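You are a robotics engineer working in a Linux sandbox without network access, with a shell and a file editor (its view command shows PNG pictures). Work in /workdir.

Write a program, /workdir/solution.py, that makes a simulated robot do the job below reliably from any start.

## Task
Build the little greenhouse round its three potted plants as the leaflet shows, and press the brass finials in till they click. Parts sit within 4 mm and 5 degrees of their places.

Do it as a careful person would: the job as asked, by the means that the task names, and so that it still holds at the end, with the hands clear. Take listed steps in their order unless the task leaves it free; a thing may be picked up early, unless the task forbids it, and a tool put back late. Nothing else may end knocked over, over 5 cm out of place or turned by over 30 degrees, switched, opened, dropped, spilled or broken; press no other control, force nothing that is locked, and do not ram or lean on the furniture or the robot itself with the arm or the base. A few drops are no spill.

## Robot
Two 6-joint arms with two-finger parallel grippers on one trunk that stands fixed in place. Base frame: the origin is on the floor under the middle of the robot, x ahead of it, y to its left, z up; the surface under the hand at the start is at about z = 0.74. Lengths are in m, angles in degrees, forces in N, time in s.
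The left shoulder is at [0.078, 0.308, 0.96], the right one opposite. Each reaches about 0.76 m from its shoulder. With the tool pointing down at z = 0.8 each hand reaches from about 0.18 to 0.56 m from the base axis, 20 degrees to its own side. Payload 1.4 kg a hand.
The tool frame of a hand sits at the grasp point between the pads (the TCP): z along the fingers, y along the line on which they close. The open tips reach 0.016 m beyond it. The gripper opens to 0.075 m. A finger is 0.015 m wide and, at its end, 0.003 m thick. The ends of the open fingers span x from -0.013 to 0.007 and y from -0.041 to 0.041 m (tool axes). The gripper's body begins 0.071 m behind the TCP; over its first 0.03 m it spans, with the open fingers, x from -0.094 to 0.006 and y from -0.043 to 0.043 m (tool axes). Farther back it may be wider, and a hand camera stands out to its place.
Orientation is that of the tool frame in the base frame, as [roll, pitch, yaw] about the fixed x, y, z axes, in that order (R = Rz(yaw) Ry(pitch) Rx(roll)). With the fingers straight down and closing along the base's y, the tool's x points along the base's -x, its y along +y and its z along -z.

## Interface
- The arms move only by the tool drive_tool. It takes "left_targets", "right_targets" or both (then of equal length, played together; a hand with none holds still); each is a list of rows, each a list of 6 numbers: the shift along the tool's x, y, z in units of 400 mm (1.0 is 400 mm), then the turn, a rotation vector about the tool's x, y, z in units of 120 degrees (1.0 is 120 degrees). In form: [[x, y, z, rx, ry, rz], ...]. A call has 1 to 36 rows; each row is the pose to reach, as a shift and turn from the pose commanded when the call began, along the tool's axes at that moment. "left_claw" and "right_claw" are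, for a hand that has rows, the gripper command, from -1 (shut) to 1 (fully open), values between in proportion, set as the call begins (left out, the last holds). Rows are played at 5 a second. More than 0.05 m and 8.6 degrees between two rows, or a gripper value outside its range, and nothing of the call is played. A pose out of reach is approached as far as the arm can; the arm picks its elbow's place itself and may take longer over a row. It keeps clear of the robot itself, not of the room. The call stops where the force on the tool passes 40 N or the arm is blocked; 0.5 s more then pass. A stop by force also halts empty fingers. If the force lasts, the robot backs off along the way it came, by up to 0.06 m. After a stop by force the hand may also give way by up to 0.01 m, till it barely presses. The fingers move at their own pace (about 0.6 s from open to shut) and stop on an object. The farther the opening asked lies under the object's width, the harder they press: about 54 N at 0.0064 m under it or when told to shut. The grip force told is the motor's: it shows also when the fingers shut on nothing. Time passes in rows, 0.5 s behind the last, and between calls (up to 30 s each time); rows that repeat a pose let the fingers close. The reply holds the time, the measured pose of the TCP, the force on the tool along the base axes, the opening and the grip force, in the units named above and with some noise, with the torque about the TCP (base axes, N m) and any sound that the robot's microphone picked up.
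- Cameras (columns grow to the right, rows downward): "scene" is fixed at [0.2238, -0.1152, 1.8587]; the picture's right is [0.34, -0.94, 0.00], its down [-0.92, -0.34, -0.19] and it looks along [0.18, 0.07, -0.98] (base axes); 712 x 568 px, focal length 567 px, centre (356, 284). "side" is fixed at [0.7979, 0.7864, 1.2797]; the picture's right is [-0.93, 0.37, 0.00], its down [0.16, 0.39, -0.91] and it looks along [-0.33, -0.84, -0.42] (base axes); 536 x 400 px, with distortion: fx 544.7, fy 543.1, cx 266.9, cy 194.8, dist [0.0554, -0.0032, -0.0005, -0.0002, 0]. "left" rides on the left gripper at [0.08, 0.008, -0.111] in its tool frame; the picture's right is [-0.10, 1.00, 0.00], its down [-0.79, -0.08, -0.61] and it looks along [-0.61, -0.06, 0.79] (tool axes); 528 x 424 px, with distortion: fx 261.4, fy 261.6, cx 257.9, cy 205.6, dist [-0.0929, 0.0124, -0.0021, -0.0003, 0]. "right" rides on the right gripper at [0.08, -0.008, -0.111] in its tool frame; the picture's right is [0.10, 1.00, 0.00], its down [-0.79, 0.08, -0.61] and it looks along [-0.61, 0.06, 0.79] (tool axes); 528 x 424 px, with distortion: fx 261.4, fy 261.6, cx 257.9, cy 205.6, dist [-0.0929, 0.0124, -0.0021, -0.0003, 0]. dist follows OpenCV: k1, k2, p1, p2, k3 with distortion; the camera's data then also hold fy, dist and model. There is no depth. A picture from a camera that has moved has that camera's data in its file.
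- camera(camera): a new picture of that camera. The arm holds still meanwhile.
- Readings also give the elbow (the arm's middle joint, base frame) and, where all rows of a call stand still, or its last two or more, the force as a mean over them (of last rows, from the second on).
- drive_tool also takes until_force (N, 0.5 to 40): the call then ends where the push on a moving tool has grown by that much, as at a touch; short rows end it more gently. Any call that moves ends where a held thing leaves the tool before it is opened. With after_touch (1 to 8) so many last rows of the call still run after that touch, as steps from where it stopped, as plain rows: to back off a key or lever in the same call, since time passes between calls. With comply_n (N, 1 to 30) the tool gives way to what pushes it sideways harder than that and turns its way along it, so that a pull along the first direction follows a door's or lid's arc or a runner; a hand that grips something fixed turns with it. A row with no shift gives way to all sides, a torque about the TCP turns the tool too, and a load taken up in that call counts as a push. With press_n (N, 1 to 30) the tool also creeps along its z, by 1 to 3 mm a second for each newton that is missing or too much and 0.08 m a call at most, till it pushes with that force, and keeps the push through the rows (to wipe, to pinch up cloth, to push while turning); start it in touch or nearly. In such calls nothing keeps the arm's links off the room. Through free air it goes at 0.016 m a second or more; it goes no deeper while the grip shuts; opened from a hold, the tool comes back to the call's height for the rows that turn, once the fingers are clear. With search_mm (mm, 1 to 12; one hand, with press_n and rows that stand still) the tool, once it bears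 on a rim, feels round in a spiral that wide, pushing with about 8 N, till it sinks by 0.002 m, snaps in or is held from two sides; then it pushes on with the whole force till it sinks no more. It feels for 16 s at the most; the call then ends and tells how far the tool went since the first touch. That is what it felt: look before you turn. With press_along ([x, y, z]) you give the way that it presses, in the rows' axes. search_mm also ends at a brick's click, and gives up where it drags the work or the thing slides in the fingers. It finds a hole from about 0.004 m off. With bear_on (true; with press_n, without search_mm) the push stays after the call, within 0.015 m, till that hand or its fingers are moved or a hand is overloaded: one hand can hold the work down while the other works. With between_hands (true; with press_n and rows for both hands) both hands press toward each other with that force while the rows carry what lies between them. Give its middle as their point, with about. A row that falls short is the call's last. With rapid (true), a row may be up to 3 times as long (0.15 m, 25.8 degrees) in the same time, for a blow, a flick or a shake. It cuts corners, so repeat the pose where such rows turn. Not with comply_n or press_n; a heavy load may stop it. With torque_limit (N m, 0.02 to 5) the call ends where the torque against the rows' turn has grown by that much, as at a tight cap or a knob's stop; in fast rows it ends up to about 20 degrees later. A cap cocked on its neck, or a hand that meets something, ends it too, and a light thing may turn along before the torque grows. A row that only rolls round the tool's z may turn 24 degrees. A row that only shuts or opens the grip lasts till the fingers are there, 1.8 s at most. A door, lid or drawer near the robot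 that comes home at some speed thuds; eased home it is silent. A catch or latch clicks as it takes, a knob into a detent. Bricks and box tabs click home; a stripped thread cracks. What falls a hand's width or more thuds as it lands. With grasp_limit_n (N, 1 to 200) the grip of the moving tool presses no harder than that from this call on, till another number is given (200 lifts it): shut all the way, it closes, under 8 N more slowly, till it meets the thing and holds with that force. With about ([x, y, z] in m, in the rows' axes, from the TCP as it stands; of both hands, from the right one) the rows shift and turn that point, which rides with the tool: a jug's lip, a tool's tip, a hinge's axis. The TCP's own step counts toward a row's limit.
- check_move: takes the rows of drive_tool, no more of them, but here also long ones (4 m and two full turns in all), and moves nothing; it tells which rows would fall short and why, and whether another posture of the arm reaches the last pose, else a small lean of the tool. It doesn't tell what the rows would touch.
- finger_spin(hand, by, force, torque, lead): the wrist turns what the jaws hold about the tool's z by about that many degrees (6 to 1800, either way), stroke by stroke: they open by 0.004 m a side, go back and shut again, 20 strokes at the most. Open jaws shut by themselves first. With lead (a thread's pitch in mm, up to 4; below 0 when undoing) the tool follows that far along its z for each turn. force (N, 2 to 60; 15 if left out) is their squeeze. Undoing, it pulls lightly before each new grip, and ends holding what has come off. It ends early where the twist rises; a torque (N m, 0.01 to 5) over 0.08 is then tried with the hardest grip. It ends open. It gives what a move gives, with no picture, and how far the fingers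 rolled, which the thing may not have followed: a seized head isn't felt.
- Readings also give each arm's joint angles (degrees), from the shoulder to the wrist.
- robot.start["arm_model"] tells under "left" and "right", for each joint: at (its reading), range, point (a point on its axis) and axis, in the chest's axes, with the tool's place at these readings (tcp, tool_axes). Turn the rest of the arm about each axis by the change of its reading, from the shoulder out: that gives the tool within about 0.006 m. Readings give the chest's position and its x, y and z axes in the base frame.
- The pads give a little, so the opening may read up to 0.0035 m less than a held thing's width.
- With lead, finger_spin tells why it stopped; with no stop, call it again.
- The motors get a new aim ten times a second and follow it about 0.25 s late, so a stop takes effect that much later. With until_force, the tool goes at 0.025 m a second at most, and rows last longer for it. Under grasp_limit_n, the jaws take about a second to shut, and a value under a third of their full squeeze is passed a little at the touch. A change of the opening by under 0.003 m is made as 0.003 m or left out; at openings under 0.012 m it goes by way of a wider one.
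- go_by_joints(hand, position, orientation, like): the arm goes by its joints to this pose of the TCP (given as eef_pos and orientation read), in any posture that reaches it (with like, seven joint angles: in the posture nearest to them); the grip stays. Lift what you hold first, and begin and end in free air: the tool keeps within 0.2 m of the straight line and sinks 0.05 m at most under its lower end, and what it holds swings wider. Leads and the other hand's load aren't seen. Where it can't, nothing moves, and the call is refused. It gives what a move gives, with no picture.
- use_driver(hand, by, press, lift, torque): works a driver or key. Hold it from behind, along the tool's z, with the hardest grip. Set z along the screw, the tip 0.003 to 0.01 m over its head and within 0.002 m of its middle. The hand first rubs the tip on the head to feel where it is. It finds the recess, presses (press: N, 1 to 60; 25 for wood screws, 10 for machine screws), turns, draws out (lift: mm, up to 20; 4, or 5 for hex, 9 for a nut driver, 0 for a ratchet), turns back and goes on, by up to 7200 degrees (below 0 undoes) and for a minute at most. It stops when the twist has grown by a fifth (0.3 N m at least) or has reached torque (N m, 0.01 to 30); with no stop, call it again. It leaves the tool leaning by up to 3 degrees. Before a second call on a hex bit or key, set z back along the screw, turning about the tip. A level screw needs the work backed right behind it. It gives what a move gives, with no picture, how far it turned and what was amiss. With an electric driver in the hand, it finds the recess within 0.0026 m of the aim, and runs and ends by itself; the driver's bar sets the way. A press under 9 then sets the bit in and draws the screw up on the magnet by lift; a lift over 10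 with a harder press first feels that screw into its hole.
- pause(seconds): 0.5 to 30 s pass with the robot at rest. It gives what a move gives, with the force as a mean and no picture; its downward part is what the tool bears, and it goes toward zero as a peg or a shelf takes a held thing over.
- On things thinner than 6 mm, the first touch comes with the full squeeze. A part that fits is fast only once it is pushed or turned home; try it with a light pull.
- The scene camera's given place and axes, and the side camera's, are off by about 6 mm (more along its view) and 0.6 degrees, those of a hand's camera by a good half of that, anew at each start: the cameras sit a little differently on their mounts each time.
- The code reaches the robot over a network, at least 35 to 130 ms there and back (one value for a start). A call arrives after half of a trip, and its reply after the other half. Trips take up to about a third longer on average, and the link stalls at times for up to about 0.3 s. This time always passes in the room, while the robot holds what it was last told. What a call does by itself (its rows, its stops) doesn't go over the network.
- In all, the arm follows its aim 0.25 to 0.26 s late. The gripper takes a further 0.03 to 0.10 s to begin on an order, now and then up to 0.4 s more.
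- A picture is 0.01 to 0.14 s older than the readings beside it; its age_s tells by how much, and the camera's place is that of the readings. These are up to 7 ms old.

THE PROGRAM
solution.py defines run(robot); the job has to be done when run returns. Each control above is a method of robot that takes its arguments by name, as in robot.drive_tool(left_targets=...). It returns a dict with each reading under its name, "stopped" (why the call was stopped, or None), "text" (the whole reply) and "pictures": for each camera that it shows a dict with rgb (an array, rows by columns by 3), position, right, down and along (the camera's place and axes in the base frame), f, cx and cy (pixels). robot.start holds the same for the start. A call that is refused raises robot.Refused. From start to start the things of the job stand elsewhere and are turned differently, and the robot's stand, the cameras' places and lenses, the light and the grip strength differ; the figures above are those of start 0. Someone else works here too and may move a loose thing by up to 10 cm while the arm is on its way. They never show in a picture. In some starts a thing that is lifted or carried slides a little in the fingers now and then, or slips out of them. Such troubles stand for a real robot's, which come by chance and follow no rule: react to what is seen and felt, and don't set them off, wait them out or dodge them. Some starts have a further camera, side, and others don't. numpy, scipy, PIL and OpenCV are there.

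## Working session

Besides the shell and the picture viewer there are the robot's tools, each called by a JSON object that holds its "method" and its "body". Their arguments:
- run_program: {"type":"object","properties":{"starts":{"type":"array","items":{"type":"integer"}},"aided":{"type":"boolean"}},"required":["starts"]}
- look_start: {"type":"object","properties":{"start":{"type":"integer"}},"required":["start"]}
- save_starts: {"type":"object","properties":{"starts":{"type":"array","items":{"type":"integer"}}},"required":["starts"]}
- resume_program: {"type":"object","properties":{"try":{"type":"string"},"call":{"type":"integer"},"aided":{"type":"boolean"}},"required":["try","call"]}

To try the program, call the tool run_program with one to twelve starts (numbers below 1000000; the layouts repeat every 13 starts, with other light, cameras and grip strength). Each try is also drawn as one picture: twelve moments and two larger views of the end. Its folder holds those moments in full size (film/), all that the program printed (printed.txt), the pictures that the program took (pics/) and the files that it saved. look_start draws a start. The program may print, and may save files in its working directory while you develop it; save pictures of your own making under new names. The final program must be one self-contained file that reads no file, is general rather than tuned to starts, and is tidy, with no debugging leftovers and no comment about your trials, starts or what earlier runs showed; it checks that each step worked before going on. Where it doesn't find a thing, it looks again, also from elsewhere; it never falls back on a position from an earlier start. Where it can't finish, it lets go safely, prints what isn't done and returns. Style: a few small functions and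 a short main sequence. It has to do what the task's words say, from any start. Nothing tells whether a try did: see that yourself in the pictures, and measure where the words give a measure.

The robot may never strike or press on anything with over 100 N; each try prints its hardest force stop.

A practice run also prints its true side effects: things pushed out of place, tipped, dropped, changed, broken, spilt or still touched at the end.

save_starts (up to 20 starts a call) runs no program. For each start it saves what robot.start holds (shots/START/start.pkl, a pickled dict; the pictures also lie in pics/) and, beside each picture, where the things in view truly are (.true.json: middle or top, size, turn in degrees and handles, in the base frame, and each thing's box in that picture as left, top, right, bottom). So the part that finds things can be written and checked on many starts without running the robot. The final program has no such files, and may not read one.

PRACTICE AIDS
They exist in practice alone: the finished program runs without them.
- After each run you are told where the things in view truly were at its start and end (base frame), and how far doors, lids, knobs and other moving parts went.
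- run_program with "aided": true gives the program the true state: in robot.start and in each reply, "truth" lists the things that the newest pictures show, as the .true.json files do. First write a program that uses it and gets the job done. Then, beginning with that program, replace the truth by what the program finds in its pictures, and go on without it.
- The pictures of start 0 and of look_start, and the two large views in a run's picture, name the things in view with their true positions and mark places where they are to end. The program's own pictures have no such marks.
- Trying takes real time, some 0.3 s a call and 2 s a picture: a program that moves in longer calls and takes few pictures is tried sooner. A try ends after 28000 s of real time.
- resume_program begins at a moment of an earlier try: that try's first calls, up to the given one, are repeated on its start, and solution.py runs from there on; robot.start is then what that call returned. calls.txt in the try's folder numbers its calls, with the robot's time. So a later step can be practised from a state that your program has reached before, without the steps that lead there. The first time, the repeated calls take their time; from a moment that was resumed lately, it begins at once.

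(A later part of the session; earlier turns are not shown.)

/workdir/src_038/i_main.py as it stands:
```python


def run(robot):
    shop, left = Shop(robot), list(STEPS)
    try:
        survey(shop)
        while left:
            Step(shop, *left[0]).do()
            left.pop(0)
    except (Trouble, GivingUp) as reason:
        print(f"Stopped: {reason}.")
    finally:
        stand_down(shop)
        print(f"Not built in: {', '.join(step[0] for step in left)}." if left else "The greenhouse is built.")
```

```bash
cd /workdir && cat src/c_shapes.py && cat src/f_plan.py
```

```text
# ---------------------------------------------------------------- the kit: measures in mm, about the middle of the base on the mat

SQUARE, ROUND = rectangle(-1, 1, -1, 1), circle(0, 0, 1, 24)
BOTH = (-1, 1)
CORNERS = [(46 * a, 80 * b) for a in BOTH for b in BOTH]
UPRIGHT, FLAT = np.eye(3), turn(Y, 90)
MAT_TOP, TABLE_DEPTH, ROOF_PITCH = 0.749, 0.009, 31.8


def mat_shape():
    outline = rectangle(-215, 145, -400, 400)
    racks = [block(10, 365, 220, 34, 0, 17, "wood"), block(-162.5, 365, 81, 30, 0, 9, "wood")]
    racks += [block(x + 4.95 * s, 225, 6, 70, 0, 16, "wood") for x in (110, 58, 6, -46) for s in BOTH]
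    racks += [block(x + 6.35 * s, 225, 6, 80, 0, 10, "wood") for x in (-105, -165) for s in BOTH]
    return Shape([slab(outline, -0.1, 0, "mat"), slab(outline, -9, -0.1, "wood")] + racks)


def margin(points):
    """How far points in the frame of the mat lie within its edge."""
    return (mm(180, 400) - np.abs(points[..., :2] - mm(-35, 0))).min(-1)


def base_shape():
    holes = [block(x, y, 9, 9, 21, 21.05, "hole") for x, y in CORNERS]
    rings = [slab(circle(0, y, radius, 24), low, high, material) for y in (-48, 0, 48)
             for radius, low, high, material in ((21.6, 21, 22.6, "grey"), (16.5, 22.6, 22.65, "wood"))]
    return Shape([block(0, 0, 132, 200, 0, 21, "wood")] + holes + rings)


def pot_shape(colour, plant):
    return Shape(turned([(0, 15), (38, 21.2)], colour, ROUND) + [slab(ROUND * 18.7, 38, 38.05, "hole")]
                 + turned([(38, 15), (50, 18), (59, 9)], plant, circle(0, 0, 1, 8)))


def post_shape():
    quarters = [block(5.35 * a, 5.35 * b, 7.3, 7.3, 16, 115.7, "white") for a in BOTH for b in BOTH]
    tenons = [(0, 3.2), (2, 4.6), (16, 4.6)], [(115.7, 4.6), (130, 4.6), (132, 3.2)]
    return Shape(quarters + [block(0, 0, 9.2, 9.2, 16, 115.7, "hole")] + [s for t in tenons for s in turned(t, "white", SQUARE)])


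def pane_shape(width, mullions):
    sides = [block(0, s * (width - 6.4) / 2, 2.6, 6.4, 0, 99, "frame") for s in BOTH]
    rails = [block(0, 0, 2.6, width - 12.8, z, z + 4, "frame") for z in (0, 95)]
    return Shape(sides + rails + [block(0, y, 2.6, 2, 4, 95, "frame") for y in mullions] + [block(0, 0, 2.4, width, 0, 99, "glass")])


def eaves_shape():
    bars = [block(46 * s, 0, 24, 184, 0, 12, "white") for s in BOTH] + [block(0, 73.5 * s, 68, 37, 0, 12, "white") for s in BOTH]
    holes = [block(x, y, 10, 10, -0.05, 12.05, "hole") for x, y in CORNERS]
    return Shape(bars + holes + [block(0, 66 * s, 51, 6.2, 12, 12.05, "hole") for s in BOTH])


def gable_shape():
    solids = [block(0, 0, 6, 48, 0, 10, "white"), block(0, 0, 6, 13.6, 10, 44, "white"), slab(circle(0, 27, 7.5), -3.05, 3.05, "frame", 0)]
    for s in BOTH:
        solids += [slab([(6.8 * s, 10), (61.5 * s, 10), (61.5 * s, 19.7), (6.8 * s, 53.6)], -3, 3, "white", 0),
                   block(0, 64.75 * s, 6, 6.5, 10, 24.6, "white")]
    return Shape(solids)


def ridge_shape():
    ends = [block(0, 77.5 * s, 12, 15, 0, 4, "white") for s in BOTH] + [block(0, 76 * s, 4.6, 4.6, 18, 18.05, "hole") for s in BOTH]
    return Shape([block(0, 0, 12, 170, 4, 18, "white"), block(0, 0, 12, 124, 0, 4, "white")] + ends)


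def finial_shape():
    return Shape(turned([(0, 1.5), (1, 1.9), (8, 1.9), (8, 5.4), (9.5, 5.4), (11, 3), (15, 6), (23, 6), (27, 1.9), (34, 0.6)], "brass"))


def roof_shape():
    frame = [block(0, 78 * s, 58, 4, 0, 2.8, "frame") for s in BOTH] + [block(27 * s, 0, 4, 152, 0, 2.8, "frame") for s in BOTH]
    frame += [block(0, 26 * s, 50, 2, 0, 2.8, "frame") for s in BOTH]
    return Shape(frame + turned([(2.8, 4), (9, 4), (9, 6.1), (18, 6.1)], "brass") + [block(0, 0, 58, 160, 0, 2.6, "glass")])


def surroundings():
    """The table, the leaning leaflet and the things beside the mat, as far as the arms have to keep off them."""
    leaflet = slab([(155, -9), (450, -9), (450, 260), (330, 260)], -400, 340, "paper", 1)
    neighbours = [slab(rectangle(-20, 500, 425, 900), -9, 45, "glass"), slab(rectangle(-20, 500, 530, 900), -9, 215, "glass")]
    return Shape([slab(rectangle(-260, 500, -408, 1200), -45, -9, "table"), leaflet] + neighbours)


TRUNK = Shape([slab(rectangle(-120, 158, -435, 435), 770, 868, "clutter"), block(0, 0, 150, 150, 0, 1700, "clutter")]
              + [slab(circle(60, 300 * s, 55, 8), 860, 1000, "clutter") for s in BOTH])


class Kind:
    """A sort of part: its shape, how many turns about its z leave it as it is, the points by which it meets its place,
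    its pinches (point, closing axis, width, how far the tips go past the point, cost), and the attitudes in which it can lie."""

    def __init__(self, shape, turns, feet, pinches, rests, spacing=9, drops=(0,), leeway=0.7, force=5, slots=(), spread=18):
        self.rests, self.leeway, self.force, self.slots, self.spread = rests, leeway / 1000, force, slots, spread / 1000
        self.shape, self.turns = shape, pose(R=turn(Z, np.arange(turns) * 360 / turns))
        self.feet, self.pinches, self.drops = mm(*feet), pinches, mm(*drops)
        steps = [np.linspace(a, b, int((b - a) * 1000 / spacing) + 2) for a, b in zip(shape.low, shape.high)]
        grid = np.array(list(itertools.product(*steps)))
        points = np.vstack([grid[shape.distance(grid) < 0.0005], shape.corners[::max(1, len(shape.corners) // 40)]])
        self.balls = np.c_[points, np.full(len(points), 0.002)]


def pane_kind(width, mullions):
    top = [((0, y, z), X, 3, 8, (y / 40) ** 2 + (z - 88) / 12) for y in np.arange(0, width / 2 - 10, 12) for z in (88, 95, 99)]
    side = [((0, width / 2 - 9, z), X, 3, 8, 1) for z in (30, 55, 80)]
    return Kind(pane_shape(width, mullions), 2, [(0, s * width / 2, 0) for s in BOTH], top + side, [FLAT], 14, (0, 9, 18), force=4, slots=(0.1,))


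POTS = {"blue": "aloe", "red": "moss", "yellow": "houseleek"}
KINDS = {colour: Kind(pot_shape(colour, plant), 24, [(0, 0, 0)], [((0, 0, 33), Y, 41, 9, 0)], [UPRIGHT, turn(Y, 81)], leeway=1.2, force=2)
         for colour, plant in POTS.items()}
KINDS.update(
    post=Kind(post_shape(), 4, [(0, 0, 0)], [((0, 0, z), Y, 18, bite, abs(z - 80) / 70 + (13 - bite) / 5)
                                             for z in (35, 55, 75, 92, 106) for bite in (13, 8)], [FLAT], force=9),
    wide=pane_kind(150, (-25, 25)),
    narrow=pane_kind(82, (0,)),
    eaves=Kind(eaves_shape(), 2, [(x, y, 0) for x, y in CORNERS],
               [((46, y, 7), X, 24, 5, abs(y) / 50) for y in (-36, -18, 0, 18, 36)]
               + [((x, 73.5, 7), Y, 37, 5, 0.4 + abs(x) / 50) for x in (-15, 0, 15)], [UPRIGHT], 12),
    gable=Kind(gable_shape(), 2, [(0, 24 * s, 0) for s in BOTH],
               [((0, y, z), X, 6, 9, y / 30) for y, z in ((0, 32), (12, 38), (26, 31), (45, 21))] + [((0, 0, 2), Y, 48, 3, 1)],
               [FLAT], leeway=0.4),
    ridge=Kind(ridge_shape(), 2, [(0, 66 * s, 0) for s in BOTH],
               [((0, y, 11), X, 12, 7, y / 45) for y in (0, 20, 45, 72)] + [((0, 25, 9), Z, 18, 5, 1)], [UPRIGHT, FLAT], leeway=0.5),
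    finial=Kind(finial_shape(), 24, [(0, 0, 0)], [((0, 0, 19), Y, 12, 4, 0), ((0, 0, 0), Y, 4, 3.5, 4)],
                [FLAT], drops=(2,), leeway=0.4, force=0, spread=12),
    roof=Kind(roof_shape(), 2, [(29 * a, 66 * b, 0) for a in BOTH for b in BOTH],
              [((0, 0, 14), turn(Z, a) @ X, 12, 6, 0) for a in range(0, 180, 15)]
              + [((x, 71, 1.4), Z, 3, 8, 1.5) for x in (-12, 12)] + [((20, y, 1.4), Z, 3, 8, 1) for y in (-50, 50)], [UPRIGHT], 14, force=2))


def roof_place(side):
    slope = turn(Y, side * ROOF_PITCH)
    return pose(mm(61.2 * side, 0, 143) - slope @ mm(29 * side, 0, 0), slope)


# The leaflet's steps in order: what goes where, and how far above its place a part comes free.
STEPS = [("red", pose(mm(0, 0, 21)), 4), ("blue", pose(mm(0, 48, 21)), 4), ("yellow", pose(mm(0, -48, 21)), 4)]
STEPS += [("post", pose(mm(x, y, 5)), 16) for x, y in ((46, -80), (-46, -80), (46, 80), (-46, 80))]
STEPS += [("wide", pose(mm(46 * s, 0, 21)), 116) for s in (1, -1)]
STEPS += [("narrow", pose(mm(0, 80 * s, 21), turn(Z, 90)), 116) for s in BOTH]
STEPS += [("eaves", pose(mm(0, 0, 121)), 16)]
STEPS += [("gable", pose(mm(0, 66 * s, 123), turn(Z, 90)), 10) for s in BOTH]
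STEPS += [("ridge", pose(mm(0, 0, 163)), 14)]
STEPS += [("finial", pose(mm(0, 76 * s, 173)), 8) for s in BOTH]
STEPS += [("roof", roof_place(s), 8) for s in (1, -1)]

RACKED = [("post", mm(x, 365, 1)) for x in (-80, -20, 40, 100)]
RACKED += [(kind, mm(x, 225, 0)) for kind, xs in (("wide", (110, 58)), ("narrow", (6, -46)), ("gable", (-105, -165))) for x in xs]
LOOSE = ["eaves", "ridge", "roof", "roof", "red", "blue", "yellow", "finial", "finial"]

# ---------------------------------------------------------------- the hand and arm: what they hide and what they may touch

# Sections of a finger along the tool's z: its extent in x, and its inner and outer face beyond half the opening.
FINGER = np.array([[16, -5.3, 5.2, 0, 2.7], [6, -14.5, 5.2, -0.1, 4.2], [-6, -25.8, 5.2, 0.5, 6.5], [-18, -36.5, 5.2, 1.2, 9.8],
                   [-30, -48.5, 5.2, 2, 15.3], [-42, -67, 5.2, 2.7, 20.4], [-52, -86, 5.2, 3.3, 24.1], [-62, -90, 5.2, 3.5, 27]])
OPEN, PADS, TIP = 0.075, mm((0, 0, 10)), mm((0, 0, 16))


def finger_balls():
    rows = []
    for z, count in ((14.6, 3), (8, 4), (0, 4), (-8, 5), (-18, 5), (-29, 5), (-41, 5), (-53, 6)):
        low, high, inner, outer = (np.interp(-z, -FINGER[:, 0], column) for column in FINGER.T[1:])
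        radius = (outer - inner) / 2
        rows += [(x, inner + radius, z, radius) for x in np.linspace(low + radius, high - radius, count)]
    return np.array(rows) / 1000


FINGER_BALLS = finger_balls()
PALM_BALLS = np.array([(x, y, -76, 14) for x in (-81, -56, -32, -7) for y in (-34, -11, 11, 34)]
                      + [(-44, 0, z, 34) for z in (-110, -140)] + [(x, 0, -121, 10) for x in (5, 25, 45, 65)] + [(86, 0, -119, 21)]) / 1000
LINK_BALLS = {1: mm((0, 0, 130, 50), (0, 0, 200, 50), (0, 0, 264, 55)),
              2: mm((60, 0, 60, 48), (120, 0, 60, 42), (180, 0, 60, 42), (245, 0, 60, 45)),
              3: mm((40, 0, 45, 38), (74, 0, 50, 38), (74, 0, 0, 38))}


def finger_shape(side):
    sections = [np.insert(rectangle(low, high, side * inner, side * outer), 2, z, 1) for z, low, high, inner, outer in FINGER]
    return Shape([(a, b, "finger") for a, b in zip(sections, sections[1:])])


FINGERS = [finger_shape(s) for s in BOTH]
PALM = Shape([block(-44, 0, 102, 96, -92, -60, "clutter"), slab(circle(-44, 0, 34, 8), -170, -92, "clutter"),
              block(30, 0, 90, 16, -129, -115, "clutter"), block(87, 0, 30, 40, -137, -116, "clutter")])
LINKS = {1: Shape([block(0, 0, 80, 90, 0, 300, "clutter")]), 2: Shape([block(125, 0, 320, 76, 20, 100, "clutter")]),
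         3: Shape([block(55, 0, 110, 72, -36, 86, "clutter")])}
MOUNTS = {"left": pose(mm(80, 8, -111), rot(np.radians([-28.4, -31.35, 91.8]))),
          "right": pose(mm(80, -8, -111), rot(np.radians([-30.5, -27.7, 81.15])))}


def carried(T, balls):
    centres = apply(T, balls[..., :3])
    return np.concatenate([centres, np.broadcast_to(balls[..., 3:], centres.shape[:-1] + (1,))], -1)


def hand_balls(T, opening):
    """Balls (x, y, z, radius) that fill the hand at each of the tool poses."""
    finger = FINGER_BALLS + np.asarray(opening)[..., None, None] * (0, 0.5, 0, 0)
    return np.concatenate([carried(T, finger), carried(T, finger * (1, -1, 1, 1)), carried(T, PALM_BALLS)], -2)


def hand_bodies(opening=OPEN):
    palm = Body("hand", PALM)
    return [palm] + [Body("finger", shape, palm, pose(s * opening / 2 * Y)) for s, shape in zip(BOTH, FINGERS)]


def clearance(balls, bodies, enough=0.03):
    """For each set of balls (sets x balls x 4), the least distance to the bodies, up to what is enough."""
    flat = balls.reshape(-1, 4)
    gaps = np.full(len(flat), enough)
    reach = flat[:, 3] + enough
    for body in bodies:
        T, shape = body.pose, body.shape
        middle, half = apply(T, shape.middle)[0], np.abs(T[:3, :3]) @ (shape.high - shape.middle)
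        near = np.flatnonzero(np.abs(flat[:, 2] - middle[2]) < half[2] + reach)
        for axis in (1, 0):
            near = near[np.abs(flat[near, axis] - middle[axis]) < half[axis] + reach[near]]
        for some in np.array_split(near, len(near) // 20000 + 1) if len(near) else ():
            gaps[some] = np.minimum(gaps[some], shape.distance(apply(inv(T), flat[some, :3])) - flat[some, 3])
    return gaps.reshape(balls.shape[:-1]).min(-1)


# ---------------------------------------------------------------- choosing grips

PASSING, PARKING, SLIDING = 5.0, 3.0, 5.0


class Grips:
    """Tool poses in a part's frame, each with the width between the pads and a cost, and how much wider the fingers come."""

    def __init__(self, poses, widths, costs, spread=0.018):
        self.poses, self.widths, self.costs, self.spread = poses, widths, costs, spread

    def __getitem__(self, which):
        which = np.atleast_1d(which)
        return Grips(self.poses[which], self.widths[which], self.costs[which], self.spread)

    def __len__(self):
        return len(self.poses)

    def times(self, count):
        return self[np.tile(np.arange(len(self)), count)]

    def turned(self, turns):
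        more = self.times(len(turns))
        more.poses = (turns[:, None] @ self.poses).reshape(-1, 4, 4)
        return more

    def opening(self):
        return np.minimum(self.widths + self.spread, OPEN)


def grips_of(kind):
    """Every pinch of a kind from all round its closing axis, where the fingers keep off the part."""
    poses, widths, costs = [], [], []
    for (point, axis, width, bite, cost), s in itertools.product(kind.pinches, BOTH):
        ahead = -X if axis[2] else -Z
        R = np.c_[np.cross(s * axis, ahead), s * axis, ahead] @ turn(Y, np.arange(-180, 180, 7.5))
        poses += list(pose(mm(*point), R) @ pose(mm(0, 0, bite - 16)))
        widths, costs = widths + [width / 1000] * len(R), costs + [cost] * len(R)
    grips = Grips(np.array(poses), np.array(widths), np.array(costs), kind.spread)
    balls = hand_balls(grips.poses, grips.widths + 0.008)
    deep = (np.arange(balls.shape[1]) >= 2 * len(FINGER_BALLS))
    part = [Body("part", kind.shape)]
    return grips[(clearance(balls[:, ~deep], part) > 0.002) & (clearance(balls[:, deep], part) > 0.008)]


def best_few(costs, count):
    order = np.argsort(costs)[:count]
    return order[np.isfinite(costs[order])]


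def ease(arm, T, opening, bodies):
    """A cost for each tool pose that grows near the ends of the joints' ranges and near the bodies; infinite beyond."""
    q, costs = arm.ik(T), np.full(len(T), np.inf)
    left = arm.room(q)
    ok = np.flatnonzero(left > 3)
    if len(ok):
        balls, own = arm.balls(q[ok], np.broadcast_to(opening, len(T))[ok])
        bulk = 1000 * clearance(balls[:, 2 * len(FINGER_BALLS):], bodies, 0.02)
        gap = np.minimum(1000 * np.minimum(clearance(balls[:, :2 * len(FINGER_BALLS)], bodies, 0.01), own), bulk)
        tight = (np.maximum(8 - gap, 0) / 4) ** 2 + 1.5 * np.maximum(2 - gap, 0) + (np.maximum(20 - bulk, 0) / 8) ** 2
        cramped = (np.maximum(10 - left[ok], 0) / 5) ** 2 + (np.maximum(np.degrees(np.abs(q[ok, 4])) - 45, 0) / 16) ** 2
        cramped += (np.maximum(-42 - np.degrees(q[ok, 2]), 0) / 12) ** 2
        skyward = 4 * np.maximum(T[ok, 2, :3] @ arm.eye.local[:3, 2] + 0.3, 0)
        costs[ok] = np.where(gap > -2, tight + cramped + skyward + arm.qualms(T[ok]), np.inf)
    return costs


def ease_along(arm, T, shifts, opening, bodies, costs):
    """The worst ease on a passage, for the poses whose cost so far is finite."""
    costs, opening = costs.copy(), np.broadcast_to(opening, len(T))
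    for shift in shifts:
        ok = np.isfinite(costs)
        costs[ok] = np.maximum(costs[ok], ease(arm, pose(np.broadcast_to(shift, (len(T), 3))[ok]) @ T[ok], opening[ok], bodies))
    return costs


def ease_to_leave(arm, T, opening, bodies, costs, up=Z):
    """The best way for open fingers to come and go: backward, upward or between. Gives costs and ways."""
    ways = [unit(k * up - (1 - k) * T[:, :3, 2] + 1e-6) for k in (0.5, 1, 0)]
    tries = np.array([ease_along(arm, T, [way * STANDOFF * k for k in (1, 0.3, 0.65)], opening, bodies, costs) + 0.05 * i
                      for i, way in enumerate(ways)])
    return tries.min(0), np.array(ways)[tries.argmin(0), np.arange(len(T))]


class Plan:
    """How a part gets to its place: straight from a grip, by way of the other hand, or by way of a new spot on the mat."""

    def __init__(self, shop, part, place, depth):
        self.shop, self.part, self.kind, self.place, self.depth = shop, part, part.kind, place, depth
        self.goals = place @ self.kind.turns
        self.bodies, self.grips, self.memo = shop.standing(but=part), grips_of(part.kind), {}

    def remembered(self, key, work):
        if key not in self.memo:
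            self.memo[key] = work()
        return self.memo[key]

    def placing(self, arm, grips):
        """Cost of setting the part from each grip, with the best (turn of the goal, height of release) for it."""
        choices = list(itertools.product(self.goals, self.kind.drops))
        T = np.concatenate([pose(drop * Z) @ self.shop.base.pose @ goal @ grips.poses for goal, drop in choices])
        drops, opening = np.repeat([drop for _, drop in choices], len(grips)), np.tile(grips.widths, len(choices))
        rises = [(share * (self.depth + 0.015 - drops))[:, None] * Z for share in (1, 0.5, 0.15)]
        costs = ease(arm, T, opening + 0.011, self.bodies)
        costs = ease_along(arm, T, rises, opening, self.bodies, costs)
        costs = ease_to_leave(arm, T, opening + 0.011, self.bodies + [Body("goal", self.kind.shape, self.shop.base, self.place)], costs)[0]
        ok = np.isfinite(costs)
        q = arm.ik(pose((self.depth - drops[ok])[:, None] * Z) @ T[ok])
        stretch = np.maximum(-28 - np.degrees(q[:, 2]), 0) / 13
        costs[ok] += 4 * np.abs(jacobian(arm.hand, q)[:, 2, 3:]).sum(1) + stretch ** 2 + 80 * drops[ok] + (1 + T[ok, 2, 2]) / 2
        costs = costs.reshape(len(choices), -1)
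        seen = apply(inv(grips.poses @ arm.eye.local), self.kind.feet)
        unseen = np.any(np.abs(seen[..., :2]) > seen[..., 2:] * (0.9, 0.62), -1).mean(1)
        return costs.min(0) + grips.costs + unseen, [choices[i] for i in costs.argmin(0)]

    def picking(self, arm, grips, where):
        """Cost of taking each grip on the part where it lies, and the way to come in."""
        T = pose(0.003 * Z) @ where @ grips.poses
        small = self.name == "finial"  # the fingers may straddle it off-centre
        opening = grips.opening() - 0.008 * small
        bodies = self.bodies + [Body("part", self.kind.shape, None, where)] * (where.ndim == 2 and not small)
        costs = np.where(np.abs(T[:, 2, 1]) > 0.1, 3 if where.ndim == 2 and np.abs(where[2, :3]).max() < 0.995 else np.inf, 0.0)
        costs = ease_along(arm, T, [0 * Z, 0.03 * Z], opening, bodies, costs)
        return ease_to_leave(arm, T, opening, bodies, costs)

    def worth(self, arm, passes):
        """The grips from which an arm does best, with that many passes allowed, and their costs."""
        def work():
            if passes:
                grips = self.grips[self.shop.random.permutation(len(self.grips))[:90]]
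                costs = self.passing(arm, grips, passes)[0] + grips.costs
            else:
                grips, costs = self.grips, self.placing(arm, self.grips)[0]
            best = best_few(costs + self.shop.random.uniform(0, 1.5, len(costs)) * (costs > costs.min()), 36)
            return grips[best], costs[best]
        return self.remembered((arm.hand, passes), work)

    def meetings(self, arm, count):
        """Random poses of a hand in the room in front of the robot, with its joints far from their ends."""
        random = self.shop.random
        R = rot(unit(random.normal(size=(6 * count, 3))) * random.uniform(0, np.pi, (6 * count, 1))) @ turn(Y, 130)
        T = pose(random.uniform((0.25, -0.15, 0.93), (0.5, 0.2, 1.12), (6 * count, 3)), R)
        return T[arm.room(arm.ik(T)) > 15]

    def passing(self, arm, grips, passes):
        """Cost of going on from each grip by passing the part to the other hand, and that hand's grip."""
        other = self.shop.other(arm)
        takes, values = self.worth(other, passes - 1)
        takes, values = takes.turned(self.kind.turns), np.tile(values, len(self.kind.turns))
        meetings = self.remembered(arm.hand, lambda: self.meetings(arm, 200))
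        costs, chosen = np.full(len(grips), np.inf), [None] * len(grips)
        for i in range(len(grips) if len(takes) else 0):
            relative = inv(grips.poses[i]) @ takes.poses
            gaps = clearance(hand_balls(relative, takes.opening()), hand_bodies(grips.widths[i] + 0.014), 0.035)
            totals = np.where(gaps > 0.016, values + PASSING + 100 * (0.035 - gaps), np.inf)
            for k in best_few(totals, 6):
                if np.sum(other.room(other.ik(meetings @ relative[k])) > 10) > 2:
                    costs[i], chosen[i] = totals[k], takes[k]
                    break
        return costs, chosen

    def free_spots(self, attitude, most):
        """Random poses of the part on the mat, in this attitude, that keep well away from all else."""
        random, count, shape = self.shop.random, 2500, self.kind.shape
        middle = np.c_[random.uniform((-0.19, -0.37), (0.1, 0.33), (count, 2)), np.full(count, ((shape.middle - shape.corners) @ attitude[2]).max())]
        spots = pose(middle, turn(Z, random.uniform(0, 360, count)) @ attitude) @ pose(-shape.middle)
        spots = self.shop.mat.pose @ spots[(margin(apply(spots, self.kind.balls[:, :3])).min(1) > 0) & (margin(middle) > 0.035)]
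        return spots[clearance(carried(pose(0.02 * Z) @ spots, self.kind.balls * (1, 1, 1, 0) + (0, 0, 0, 0.018)), self.bodies) > 0][:most]

    def refuge(self, arm):
        """Where to lay the held part when it can't be built in: at rest if the grip allows, else as low as it goes."""
        leans = [turn(Y, lean) @ self.kind.rests[0] @ T[:3, :3] for lean in range(0, 91, 15) for T in self.kind.turns[::max(1, len(self.kind.turns) // 4)]]
        for spots in (self.free_spots(attitude, 300) for attitude in leans):
            costs = ease(arm, pose(0.003 * Z) @ spots @ inv(self.part.local), self.part.width + 0.011, self.bodies)
            if np.isfinite(costs).any():
                return spots[(costs - 25 * clearance(carried(spots, self.kind.balls), [self.shop.base], 0.08)).argmin()]
        raise Trouble(f"there is no room to lay the {self.name} down")

    def spots(self):
        """Free spots on the mat from which the part can go straight to its place, and their costs."""
        spots = self.free_spots(self.kind.rests[0], 80)
        costs = np.full(len(spots), np.inf)
        for arm in self.shop.arms:
            grips, values = self.worth(arm, 0)
            grips, values = grips.turned(self.kind.turns), np.tile(values, len(self.kind.turns))
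            if len(grips) and len(spots):
                picks = self.picking(arm, grips.times(len(spots)), np.repeat(spots, len(grips), 0))[0]
                costs = np.minimum(costs, (picks.reshape(len(spots), -1) + values).min(1))
        best = best_few(costs, 16)
        return spots[best], costs[best]

    def parking(self, arm, grips):
        """Cost of going on from each grip by setting the part down elsewhere, and where."""
        spots, values = self.remembered("spots", self.spots) if self.name in LOOSE else ([], [])
        if not len(spots):
            return np.full(len(grips), np.inf), [None] * len(grips)
        spots, values = (spots[:, None] @ self.kind.turns).reshape(-1, 4, 4), np.repeat(values, len(self.kind.turns))
        costs = self.picking(arm, grips.times(len(spots)), np.repeat(spots, len(grips), 0))[0].reshape(len(spots), -1) + values[:, None]
        return costs.min(0) + PARKING, spots[costs.argmin(0)]

    @property
    def name(self):
        return self.part.name

    def least(self):
        return min(self.worth(arm, 0)[1].min(initial=np.inf) for arm in self.shop.arms)

    def onward(self, arm, grips):
        """For each grip the cheapest way on, as (cost, what to do, how). Dearer ways are worked out only if needed."""
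        ways = (("place", 0, lambda: self.placing(arm, grips)), ("park", PARKING, lambda: self.parking(arm, grips)),
                ("pass", PASSING, lambda: self.passing(arm, grips, 1)), ("pass", 2 * PASSING, lambda: self.passing(arm, grips, 2)))
        best = [(np.inf, None, None)] * len(grips)
        for what, least, work in ways:
            if min(b[0] for b in best) > least + self.least() + 1 or not least:
                costs, hows = work()
                best = [(c, what, how) if c < b[0] else b for c, how, b in zip(costs + (what != "place") * grips.costs / 2, hows, best)]
        return best

    def pickings(self):
        """All grips on the part as it lies, and for each arm their costs and ways in."""
        grips = self.grips.turned(self.kind.turns)
        return grips, [(arm, *self.picking(arm, grips, self.part.pose)) for arm in self.shop.arms]

    def easiest_grip(self):
        """Like first_grip, for a part that is only to be laid down elsewhere."""
        grips, options = self.pickings()
        found = [(costs[i] + grips.costs[i], arm, grips[i], ways[i]) for arm, costs, ways in options for i in best_few(costs + grips.costs, 1)]
        cost, *first = min(found, key=lambda f: f[0], default=(np.inf,))
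        return cost, self.part, *first

    def first_grip(self):
        """The cost of this plan, the part, and the arm, the grip and the way in with which to take the part up."""
        (grips, options), found = self.pickings(), []
        for arm, costs, ways in options:
            totals = costs + np.tile(self.placing(arm, self.grips)[0], len(self.kind.turns))
            found += [(totals[i], arm, grips[i], ways[i]) for i in best_few(totals, 1)]
        for arm, costs, ways in options:
            some = best_few(costs + grips.costs + self.shop.random.uniform(0, 1.5, len(costs)), 40)
            if len(some) and min([f[0] for f in found], default=np.inf) > self.least() + PARKING + costs.min():
                found += [(costs[i] + on[0], arm, grips[i], ways[i]) for i, on in zip(some, self.onward(arm, grips[some]))]
        cost, *first = min(found, key=lambda f: f[0], default=(np.inf,))
        return cost, self.part, *first
```

```bash
cd /workdir && sed -n 1,300p src/h_work.py
```

```text
# ---------------------------------------------------------------- taking, passing and setting parts

HOVER = 0.007


def raised(T, height):
    return pose(height * Z) @ T


def held_grip(arm):
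    return Grips(inv(arm.held.local)[None], np.array([arm.held.width]), np.zeros(1))


def attach(arm, part, grip):
    """Hang a part on the hand that has shut on it. The pads centre it and turn it square."""
    slip = twist_of(inv(arm.body.pose) @ part.pose @ grip.poses[0]) * (1, 0, 1, 0, 1, 0)
    part.put(arm.body, nudge(slip) @ inv(grip.poses[0]), doubt(1.2, 1.5))
    arm.held, part.width, part.home, part.plain = part, grip.widths[0], None, 0.0


def straddle(shop, part, grip):
    """The tool pose for a grip, set off along its closing line where a finger would come close to what is beside the part."""
    shifts = np.linspace(-0.005, 0.005, 11) * (part.parent is shop.mat)
    poses = part.pose @ grip.poses[0] @ pose(np.outer(shifts, Y))
    gaps = clearance(hand_balls(raised(poses, 0.003), grip.opening()[0]), shop.standing(but=part), 0.004)
    return poses[(np.minimum(gaps, grip.spread / 2 + 0.0025 - np.abs(shifts)) - 0.2 * np.abs(shifts)).argmax()]


def reach_round(shop, arm, part, grip, way, eyes):
    """Bring the open fingers round a part, looking again at each stage."""
    target = lambda distance: pose(distance * way) @ straddle(shop, part, grip)

    def approach(distance, pace):
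        if arm.room(arm.ik(target(distance))) < 0 or not arm.line(target(distance), pace):
            raise Trouble(f"the {part.name} is out of reach")

    for distance in (STANDOFF, 0.012):
        for _ in range(2):
            approach(distance, 0.01)
            if not shop.look(eyes, part) and part.due > 25 and distance == STANDOFF and part.hangs_on(shop.mat):
                raise Trouble(f"the {part.name} no longer shows")
            if norm(arm.misses(target(distance), PADS))[0] < 0.004:
                break
    arm.settle(target(0.012), PADS, (grip.spread / 2 - 0.0048, 0.004, 0.06), 6)
    approach(0, 0.004)
    arm.settle(target(0), PADS, (0.0012, 0.0018, 0.035))
    if norm(arm.misses(target(0), PADS))[0] > 0.004:
        raise Trouble(f"the fingers do not get round the {part.name}")


def shut(shop, arm, grip):
    """Shut the fingers. If what they meet is not as wide as it should be, open them again and say False."""
    width = grip.widths[0]
    arm.grip(0.0)
    if max(width - 0.004, 0.0009) < arm.opening < width + 0.003:
        return True
    arm.grip(max(grip.opening()[0], min(arm.opening + 0.01, OPEN)))
    shop.draw_off(arm)
    return False


def lift(shop, arm, start):
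    """Draw the held part straight up from a tool pose. If it jams in its rack, set it back rather than drag the rack along."""
    part, T, aside = arm.held, highest(shop, arm, start, (0.05, 0.04, 0.032)), 0 * Z
    for _ in range(3):
        arm.follow(arm.ik(pose(aside + np.linspace(0 * Z, (T - start)[:3, 3], 8)) @ start))
        miss = arm.misses(T, PADS)[0]
        if miss[2] < (0.024 if part.name in LOOSE else 0.014):
            return
        aside = aside + miss * (1, 1, 0)
    arm.line(start, 0.005, free=False)
    let_go(shop, arm)
    part.unsettle(5, 4)
    raise Trouble(f"the {part.name} is stuck")


def take(shop, part, arm, grip, way):
    """Pick a part up, unless it turns out to lie so differently that the grip has to be chosen anew."""
    opening, before = grip.opening()[0], part.pose
    starts = arm.ik(pose(np.array([[0.03], [0.015], [0]]) * unit(way + Z) + STANDOFF * way) @ part.pose @ grip.poses[0])
    gaps = np.where(arm.room(starts) > 2, shop.gaps(arm, starts, opening, shop.standing()), -1)
    shop.go(arm, starts[np.minimum(gaps, 0.015).argmax()], opening)
    if not (shop.look([arm], part) or shop.look([arm], part)):
        shop.forget(part)
        raise Trouble(f"the {part.name} is not where it was seen")
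    if norm(apply(part.pose, part.kind.feet) - apply(before, part.kind.feet)).max() > (0.005 if part.tiny else 0.008):
        return
    reach_round(shop, arm, part, grip, way, [arm])
    start = arm.body.pose
    if not shut(shop, arm, grip):
        shop.forget(part)
        raise Trouble(f"the fingers have missed the {part.name}")
    attach(arm, part, grip)
    lift(shop, arm, start)


def let_go(shop, arm):
    part, arm.held = arm.held, None
    arm.relax()
    arm.grip(min(part.width + 0.011, OPEN))
    part.put(shop.mat, inv(shop.mat.pose) @ part.pose, doubt(1.5, 2))
    shop.draw_off(arm)


def fitting_pose(shop, part, goal, depth, height):
    """The pose of a part at some height over its goal on the base, moved as the parts that take it are moved from their places."""
    mates = [p for p in shop.parts if p.home is not None and p.name not in POTS]
    feet, shifts = apply(raised(goal, height), part.kind.feet), []
    for foot, entry in zip(feet, apply(raised(goal, depth), part.kind.feet)):
        gaps = [m.shape.distance(apply(inv(m.home), entry))[0] for m in mates]
        mate = mates[np.argmin(gaps)] if min(gaps, default=1) < 0.012 else None
        shifts.append(apply(mate.local @ inv(mate.home), foot)[0] - foot if mate else 0 * foot)
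    middle, shifts = feet.mean(0), np.array(shifts)
    levers = np.cross(np.eye(3), (feet - middle)[:, None]).transpose(0, 2, 1).reshape(-1, 3)
    tilt = np.linalg.solve(levers.T @ levers + 1e-4 * np.eye(3), levers.T @ shifts.ravel())
    return shop.base.pose @ pose(middle + shifts.mean(0), rot(tilt)) @ pose(-middle) @ raised(goal, height)


def clicked(shop, part):
    return part.name == "finial" and ("snap" in shop.heard or "click" in shop.heard)


def height_left(arm, T, feet):
    return -arm.misses(T, feet)[:, 2].min()


def astray(arm, T, feet):
    return norm(arm.misses(T, feet)[:, :2]).max()


def sink(arm, T, feet, within, force, caught=0):
    """Lower the held part to a tool pose in short moves. Where it catches, bear on it with a sway, up to this force."""
    least = height_left(arm, T, feet)
    while (left := height_left(arm, T, feet)) > within and caught <= (3 if force else 1) and astray(arm, T, feet) < 0.008:
        step = min(left, 0.003 if caught else 0.008)
        if caught < 2:
            arm.follow(arm.straight(raised(T, left - step - 0.001 - 0.002 * caught), 0.004), free=False)
        else:
            arm.push(force * (caught - 1) / 2, feet, 0.3)
            arm.relax()
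        caught = caught + 1 if least - height_left(arm, T, feet) < step / 3 else 0
        least = min(least, height_left(arm, T, feet))
    return left <= within


def see_held(shop, eyes, part):
    """Look at the held part. Gives how far from their supposed places over the base its feet turn out to be."""
    feet = lambda: apply(inv(shop.base.pose) @ part.pose, part.kind.feet)
    before = feet()
    if not (shop.look(eyes, part) or shop.look(eyes, part)):
        raise Trouble(f"the {part.name} does not show in the hand")
    return norm((feet() - before) * (1, 1, 0.5)).max()


def rise(arm, T):
    """Take the held part straight up to the height of a tool pose."""
    arm.line(raised(arm.body.pose, max(arm.misses(T, arm.held.feet())[:, 2].max(), 0)), 0.005, free=False)


def dip_in(shop, arm, eyes, tool, depth, aside):
    """Line the held part up over an opening and dip it in. False if it meets the rim."""
    part, bite = arm.held, min(depth, 0.005)
    within, sure = (part.kind.leeway, 0.003, 0.022), True
    for _ in range(4):
        feet, T = part.feet(), arm.over(pose(aside) @ tool(depth), HOVER)
        if sure and worst(arm.amiss(T, feet, within)[0]) < 1.3:
            break
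        near = norm(arm.misses(T, feet)).max() < 0.005
        if arm.settle(T, feet, within) and near and sure:
            break
        sure = see_held(shop, eyes, part) < 0.0015
    feet, T = part.feet(), tool(depth - bite)
    for more in (0, 0.002, 0.005, 0.009):
        if height_left(arm, T, feet) > bite / 2 and (not more or astray(arm, T, feet) < 0.004):
            arm.dip(more + height_left(arm, T, feet))
    return astray(arm, T, feet) < 0.004 and sink(arm, T, feet, bite / 2, part.kind.force, 2) and astray(arm, T, feet) < 0.004


def enter(shop, arm, eyes, tool, depth):
    """Get the held part started in its opening. Where it meets the rim, lift it and try a little aside."""
    part, bearing, spread = arm.held, shop.random.uniform(0, 360), 0.002 if arm.shunned else 0.001
    for attempt in range(5):
        aside = turn(Z, bearing + 120 * attempt) @ X * spread * (attempt > 1)
        if all(dip_in(shop, arm, eyes, tool, height, aside) for height in (depth, *part.kind.slots)):
            return True
        rise(arm, tool(depth + HOVER + 0.002))
        part.unsettle(1.5, 2)
        shop.jolt(1.5)
        see_held(shop, eyes, part)
    return False


def lower(shop, arm, eyes, tool, height):
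    """Bring a part that has entered its opening down to a height, and see that it has truly got there."""
    part = arm.held
    for _ in range(3):
        sink(arm, tool(height), part.feet(), 0.0012, part.kind.force)
        arm.relax()
        part.unsettle(1.5, 2)
        shop.jolt(1.5)
        shop.look(eyes, part)
        if astray(arm, tool(height), part.feet()) > 0.004:
            return False
        if height_left(arm, tool(height), part.feet()) < 0.0025:
            return True
    return False


def guide_in(shop, arm, eyes, tool, depth, drop):
    """Take the held part from over its opening to where it is let go. A pane may turn in the fingers once it runs in its slots."""
    slots = arm.held.kind.slots
    if not enter(shop, arm, eyes, tool, depth):
        return False
    if slots:
        arm.grip(0.0, 15)
    return all(lower(shop, arm, eyes, tool, height) for height in [0.6 * top for top in slots] + [drop])


def highest(shop, arm, T, heights):
    """The tool pose raised by the first of these heights that the arm reaches with room to spare."""
    poses = raised(T, np.array(heights)[:, None])
    q = arm.ik(poses)
    easy = (arm.room(q) > 2) & (shop.gaps(arm, q, arm.opening, shop.standing()) > 0.01)
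    return poses[easy.argmax() if easy.any() else -1]


def post_watcher(shop, arm, tool, depth):
    """Bring the other hand's camera to where it adds most to the sight of the held part's feet. Gives the arms to look from."""
    part, other = arm.held, shop.other(arm)
    points = np.vstack([apply(tool(depth + h) @ part.local, part.kind.feet) for h in (0, 0.012)] + [apply(tool(depth) @ part.local, part.shape.middle)])
    ghosts = arm.bodies + [b for h in (0, depth / 2) for b in arm.ghost(tool(h))] + arm.ghost(tool(0) @ pose(-STANDOFF * Z))
    ghosts += [Body("load", part.shape, None, tool(h) @ part.local) for h in (depth / 2, depth + 0.02)]
    judge = lambda ways: 3 * np.log(shop.blur(arm, tool(depth + HOVER), ways))
    return [arm] + [other] * shop.watch(other, points, ghosts, judge=judge)


def set_in_place(shop, arm, depth, goal, drop):
    """Line the held part up over its place under both cameras, lower it in and let go."""
    part = arm.held
    tool = lambda height: fitting_pose(shop, part, goal, depth, height) @ inv(part.local)
    shop.go(arm, arm.ik(highest(shop, arm, tool(depth), (0.03, 0.022, 0.015))))
    eyes, feet = post_watcher(shop, arm, tool, depth), part.feet()
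    part.unsettle(2.5, 3.5)
    see_held(shop, eyes, part)
    if norm(part.feet() - feet).max() > 0.006:
        return
    if not (guide_in(shop, arm, eyes, tool, depth, drop) or clicked(shop, part)):
        rise(arm, tool(depth + 0.015))
        arm.grip(0.0)
        shop.jolt(3)
        raise Trouble(f"the {part.name} does not go in")
    let_go(shop, arm)
    part.put(shop.base, inv(shop.base.pose) @ fitting_pose(shop, part, goal, depth, 0), doubt(1.5, 1.5))
    shop.jolt(1.5)
    if not shop.look(eyes, part):
        shop.forget(part)
        raise Trouble(f"the {part.name} does not show at its place")


def set_down(shop, arm, spot):
    """Lay the held part on a free spot of the mat."""
    part = arm.held
    shop.go(arm, arm.ik(raised(spot, 0.025) @ inv(part.local)))
    part.unsettle(2.5, 3.5)
    shop.look([arm], part)
    T, middle = spot @ inv(part.local), apply(part.local, part.shape.middle)
    arm.line(raised(T, 0.006), free=False)
    sink(arm, T, middle, 0.001, 0)
    if height_left(arm, T, middle) > 0.007:
        arm.line(raised(T, 0.03), free=False)
        raise Trouble(f"something is in the way of laying the {part.name} down")
    let_go(shop, arm)
    part.put(shop.mat, *lying(part.shape, *apply(part.local, part.shape.middle)[0, :2], (inv(shop.mat.pose) @ spot)[:3, :3]))


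def meeting(shop, arm, plan, grip):
    """Joint angles at which an arm offers its part, and those from which the other comes to take it with this grip."""
    part, other = arm.held, shop.other(arm)
    meetings = plan.meetings(arm, 3000)
    takes = meetings @ part.local @ grip.poses[0]
    poses = [(arm, meetings), (arm, meetings @ pose(-0.05 * Z)), (other, takes), (other, takes @ pose(-0.05 * Z))]
    left = np.min([a.room(a.ik(T)) for a, T in poses], 0)
    costs = np.where(left > 4, 6 * norm(arm.ik(meetings) - arm.q) - np.minimum(left, 25) + 8 * arm.qualms(meetings), np.inf)
    costs += np.maximum(np.degrees(np.max([a.ik(T)[:, 2] for a, T in poses], 0)) - 25, 0)  # the robot holds a tightly folded arm back
    if part.name in POTS:
        costs += 200 * (1 - (meetings @ part.local)[:, 2, 2])
    for i in best_few(costs, 60):
        q = np.array([a.ik(T[i]) for a, T in poses])
        gaps = shop.gaps(arm, q[:2], arm.opening, shop.standing()), shop.gaps(other, q[2:], 0.03, shop.standing())
        if np.min(gaps) > 0.025 and shop.gaps(other, q[2:], 0.03, arm.ghost(meetings[i])).min() > 0.008:
            return q[0], q[3]
    raise Trouble("the hands find no place to meet")


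def hand_over(shop, arm, plan, grip):
    """Pass the held part to the other hand."""
    part, other = arm.held, shop.other(arm)
    offer, approach = meeting(shop, arm, plan, grip)
```

```bash
cd /workdir && sed -n 300,600p src/h_work.py; cat src/i_main.py
```

```text
    offer, approach = meeting(shop, arm, plan, grip)
    shop.go(arm, offer)
    shop.go(other, approach, grip.opening()[0])
    part.unsettle(2.5, 3.5)
    shop.look([other, arm], part)
    reach_round(shop, other, part, grip, -other.body.pose[:3, 2], [other, arm])
    if not shut(shop, other, grip):
        raise Trouble(f"the {other.hand} hand has missed the {part.name}")
    opening, arm.held = min(part.width + 0.016, OPEN), None
    attach(other, part, grip)
    arm.grip(opening)
    arm.line(arm.body.pose @ pose(-0.05 * Z))
    shop.park(arm)


def clamps(ridge, finial):
    """Grips on the ridge with one finger under its end and the other over the finial that stands in it, and the way out."""
    end = np.sign(apply(inv(ridge.pose), finial.middle())[0, 1])
    yaw, dip, flip = np.array(list(itertools.product(np.arange(0, 360, 7.5), (4, 8, 12, 17), (-90, 90)))).T
    R = turn(Z, yaw) @ turn(Y, 90 + dip) @ turn(Z, flip)
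    edge = 1 / np.maximum(np.abs(np.cos(np.radians(yaw))) / 6, np.abs(np.sin(np.radians(yaw))) / 9)
    square = np.degrees(edge / 44)  # the dip at which the lower pad, on the ridge's edge, faces the finial's tip
    poses = pose(mm(0, 76.5 * end, 21.5), R) @ pose(np.outer(0.004 - TIP[0, 2] + dip / 10000, Z))
    ways = unit(end * Y - poses[:, :3, 2] * (1, 1, 0)) @ ridge.pose[:3, :3].T
    return Grips(poses, np.full(len(R), 0.045), ((dip - 0.8 * square) / 6) ** 2), ways


def clinch(shop, finial):
    """Press a finial home between the fingers. A push from above alone would tip the ridge, whose end overhangs."""
    ridge = next(p for p in shop.parts if p.name == "ridge")
    grips, ways = clamps(ridge, finial)
    passage = [ways * distance for distance in (0, 0.012, STANDOFF, 0.05)]
    costs = np.array([ease_along(arm, ridge.pose @ grips.poses, passage, grips.opening(), shop.standing(), np.zeros(len(grips)))
                      for arm in shop.arms]) + grips.costs
    if not np.isfinite(costs.min()):
        raise Trouble("neither hand can press the finial")
    side, i = np.unravel_index(costs.argmin(), costs.shape)
    arm, grip, way = shop.arms[side], grips[i], ways[i]
    shop.go(arm, arm.ik(pose(0.05 * way) @ ridge.pose @ grip.poses[0]), grip.opening()[0])
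    shop.look([arm], ridge)
    try:
        reach_round(shop, arm, ridge, grip, way, [arm])
        arm.relax()
        before = arm.body.pose
        for force in (30, 200):
            if not clicked(shop, finial):
                arm.grip(0.0, force)
        if height_left(arm, before, PADS) > 0.0008 or not clicked(shop, finial):
            arm.push(5, PADS)
        arm.relax()
        arm.grip(grip.opening()[0])
    finally:
        arm.line(pose(0.05 * way) @ ridge.pose @ grip.poses[0], 0.007)
    shop.jolt(1.5)
    if not clicked(shop, finial):
        if not shop.look([arm], finial):
            shop.forget(finial)
        raise Trouble("the finial has not clicked")


# ---------------------------------------------------------------- sliding the mat, so that the arms reach the far side of the kit

# A rack by which the mat is drawn, the point about which it then swings, and how near the rack may come to the robot.
HANDLE, PIVOT, NEAREST = mm(-105, 200, 2.5), mm(-35, -515, 0), 0.32


def lay_aside(shop):
    """Lay on the mat what a hand holds. True if both hands are empty already."""
    if not (arm := shop.holder()):
        return True
    set_down(shop, arm, Plan(shop, arm.held, np.eye(4), 0).refuge(arm))


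def handle_grip(shop, arm, goal):
    """The tool pose on the mat with which the fingers straddle the handle best, both here and with the mat at the goal."""
    yaw, lean = np.array(list(itertools.product((90, -90), (0, -12, 12, -24, 24)))).T
    poses = pose(HANDLE, turn(Z, yaw) @ turn(Y, 180 + lean)) @ pose(-TIP[0])
    costs = ease_along(arm, shop.mat.pose @ poses, [0.002 * Z, 0.03 * Z, 0.06 * Z], 0.036, shop.standing(), np.zeros(len(poses)))
    costs += ease_along(arm, goal @ poses, [0 * Z, 0.06 * Z], 0.036, [], np.zeros(len(poses))) + np.abs(lean) / 24
    house = [p for p in shop.parts if p.home is not None]
    for mat in (shop.mat.pose, goal):
        balls = carried(shop.mat.pose @ inv(mat), arm.balls(arm.ik(mat @ poses), 0.036)[0])
        costs += 150 * (0.04 - clearance(balls, house, 0.04))
    if not np.isfinite(costs.min()):
        raise Trouble("the mat can't be taken by its rack")
    return poses[costs.argmin()]


def drag(arm, goal):
    """Bring a hand that draws a load to a pose in short strokes, leaning into them more till the load yields."""
    start, force = arm.body.pose, 6
    way = arm.misses(goal, TIP)[0] * (1, 1, 0)
    gone = lambda: -arm.misses(start, TIP)[0] @ unit(way)
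    while (before := gone()) < norm(way) - 0.003 and force < 27:
        stroke = min(0.012, norm(way) - before)
        T = start @ nudge(twist_of(inv(start) @ goal) * (before + stroke) / norm(way))
        arm.line(T, 0.004, False, arm.torques(force * unit(way), TIP))
        force += 2 * (gone() - before < stroke / 2) - (gone() - before > stroke + 0.003)


def lies_at(shop, goal):
    return norm(apply(goal, HANDLE) - apply(shop.mat.pose, HANDLE))[0] < 0.012


def slide(shop, goal):
    """Have one go at sliding the mat to a pose."""
    arm = shop.arms[0]
    grip = handle_grip(shop, arm, goal)
    T = shop.mat.pose @ grip
    shop.go(arm, arm.ik(raised(T, 0.06)), 0.036)
    try:
        for height in (0.025, 0.012, 0):
            shop.look([arm])
            arm.line(raised(T, height))
            arm.settle(raised(T, height), PADS, (0.002, 0.002 if height else 0.0012, 0.035))
        arm.grip(0.0)
        if not 0.015 < arm.opening < 0.022:
            raise Trouble("the fingers have missed the rack")
        held = inv(arm.body.pose) @ shop.mat.pose
        try:
            drag(arm, goal @ grip)
            arm.relax()
        finally:
            (x, y, _), (ahead, aside, _) = apply(arm.body.pose @ held, HANDLE)[0], (arm.body.pose @ held)[:3, 0]
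            shop.mat.put(None, pose((x, y, MAT_TOP), turn(Z, np.degrees(np.arctan2(aside, ahead)))) @ pose(-HANDLE * (1, 1, 0)))
    finally:
        arm.grip(0.036)
        arm.line(raised(arm.body.pose, 0.06))


def stands(shop):
    """The mat's pose as it lay at first, and drawn near."""
    home = pose(-0.007 * X) @ shop.room.pose
    swing = np.degrees(max(apply(home, HANDLE)[0, 0] - NEAREST, 0) / (HANDLE - PIVOT)[1])
    return home, home @ pose(PIVOT, turn(Z, swing)) @ pose(-PIVOT)


def move_mat(shop, goal):
    """Get the mat to a pose. Parts that it would sweep off the table are lifted onto it first."""
    def advance():
        if not lay_aside(shop):
            return False
        take_stock(shop)
        if lies_at(shop, goal):
            return True
        middles = {p: apply(p.local, p.shape.middle)[0] for p in shop.parts if p.parent is shop.mat}
        beside = [p for p, middle in middles.items() if margin(middle) < 0.01 and middle[0] < 0.1]
        if beside and goal[0, 3] < shop.mat.pose[0, 3]:
            pick(shop, *Plan(shop, beside[0], np.eye(4), 0).easiest_grip())
        else:
            slide(shop, goal)

    return lies_at(shop, goal) or persist(shop, advance, 24)


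# ---------------------------------------------------------------- the steps of the leaflet

def persist(shop, work, tries):
    """Repeat some work, whatever goes wrong in it, till it says that it is done."""
    for arm in shop.arms:
        arm.shunned.clear()
    for _ in range(tries):
        try:
            if work():
                return True
        except (Trouble, ValueError, IndexError) as trouble:
            print(f"A setback: {trouble}.")
            for arm in shop.arms:
                arm.shunned.append(arm.body.pose)
    return False


def pick(shop, cost, part, *first):
    if shop.holder():
        raise Trouble("a hand is not free")
    if not np.isfinite(cost):
        shop.forget(part)
        raise Trouble(f"no grip on the {part.name} will do")
    take(shop, part, *first)


def open_steps(shop):
    homes = [part.home[:3, 3] for part in shop.parts if part.home is not None]
    return [step for step in STEPS if not any(norm(step[1][:3, 3] - home) < 0.001 for home in homes)]


class Step:
    """A step of the leaflet: a part of some name is to go to a place on the base."""

    def __init__(self, shop, name, place, depth):
        self.shop, self.name, self.place, self.depth = shop, name, place, depth / 1000
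        self.searches = self.slides = 0

    def plan(self, part):
        return Plan(self.shop, part, self.place, self.depth)

    def best_pick(self):
        return min((self.plan(part).first_grip() for part in spare(self.shop, self.name)), key=lambda first: first[0])

    def best_stand(self):
        """Where the mat should lie: near for the posts and panes, and later where it is unless the step gets much easier."""
        mat, (home, near) = self.shop.mat, stands(self.shop)
        if self.name in POTS or self.name in ("post", "wide", "narrow"):
            return mat.local if self.name in POTS else near
        here, there, cost = mat.local, home if lies_at(self.shop, near) else near, self.best_pick()[0]
        if cost < SLIDING:
            return here
        mat.local = there
        try:
            return there if self.best_pick()[0] + SLIDING < cost else here
        finally:
            mat.local = here

    def fetch(self):
        shop = self.shop
        take_stock(shop, self.name)
        if not spare(shop, self.name):
            self.searches += 1
            raise (Trouble if self.searches < 3 else GivingUp)(f"no {self.name} is in sight")
        if self.sitting():
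            return
        if self.slides < 2 and not lies_at(shop, stand := self.best_stand()):
            self.slides += 1
            move_mat(shop, stand)
        pick(shop, *self.best_pick())

    def carry_on(self, arm):
        """Take the held part one stage nearer to its place."""
        plan = self.plan(arm.held)
        _, what, how = plan.onward(arm, held_grip(arm))[0]
        if what == "place":
            set_in_place(self.shop, arm, self.depth, *how)
        elif what == "pass":
            hand_over(self.shop, arm, plan, how)
        elif what or not arm.held.kind.slots:
            set_down(self.shop, arm, how if what else plan.refuge(arm))
        else:
            raise Trouble(f"no way on is found for the {self.name} pane")

    def sitting(self):
        """The part that has been seen to sit at the place, if there is one, and which way round it does."""
        for part, goal in itertools.product(spare(self.shop, self.name), self.place @ KINDS[self.name].turns):
            if part.parent is self.shop.base and off_place(part, goal) < (0.008 if self.name == "finial" else 0.0036):
                return part, goal

    def advance(self):
        """Do the next thing that is called for. True once the part is built in, or an earlier step is open again."""
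        if open_steps(self.shop)[0][1] is not self.place:
            return True
        if arm := self.shop.holder():
            self.carry_on(arm) if arm.held.name == self.name else lay_aside(self.shop)
        elif not self.sitting():
            self.fetch()
        if not self.sitting():
            return False
        part, goal = self.sitting()
        if self.name == "finial" and not clicked(self.shop, part):
            clinch(self.shop, part)
        part.home = goal
        return True

    def do(self):
        self.shop.berths[len(RACKED):], self.shop.heard = [(self.name, self.shop.base, self.place)], ""
        if not persist(self.shop, self.advance, 24):
            raise GivingUp(f"the {self.name} can't be built in")


def build(shop):
    """Take the steps in order, put the mat back, and make good what has come off meanwhile."""
    for _ in range(len(STEPS) + 5):
        if not open_steps(shop):
            move_mat(shop, stands(shop)[0])
            persist(shop, lambda: take_stock(shop) or True, 3)
        if not open_steps(shop):
            return
        Step(shop, *open_steps(shop)[0]).do()


def stand_down(shop):
    """Lay down whatever is still held, put the mat back, and take the hands away."""
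    if persist(shop, lambda: lay_aside(shop), 5) and not move_mat(shop, stands(shop)[0]):
        print("The mat is not back at its place.")
    persist(shop, lambda: shop.clear_away() or True, 4)


def run(robot):
    shop = Shop(robot)
    try:
        survey(shop)
        build(shop)
    except (Trouble, GivingUp) as reason:
        print(f"Stopped: {reason}.")
    finally:
        stand_down(shop)
        left = [name for name, _, _ in open_steps(shop)]
        print(f"Not built in: {', '.join(left)}." if left else "The greenhouse is built.")
```

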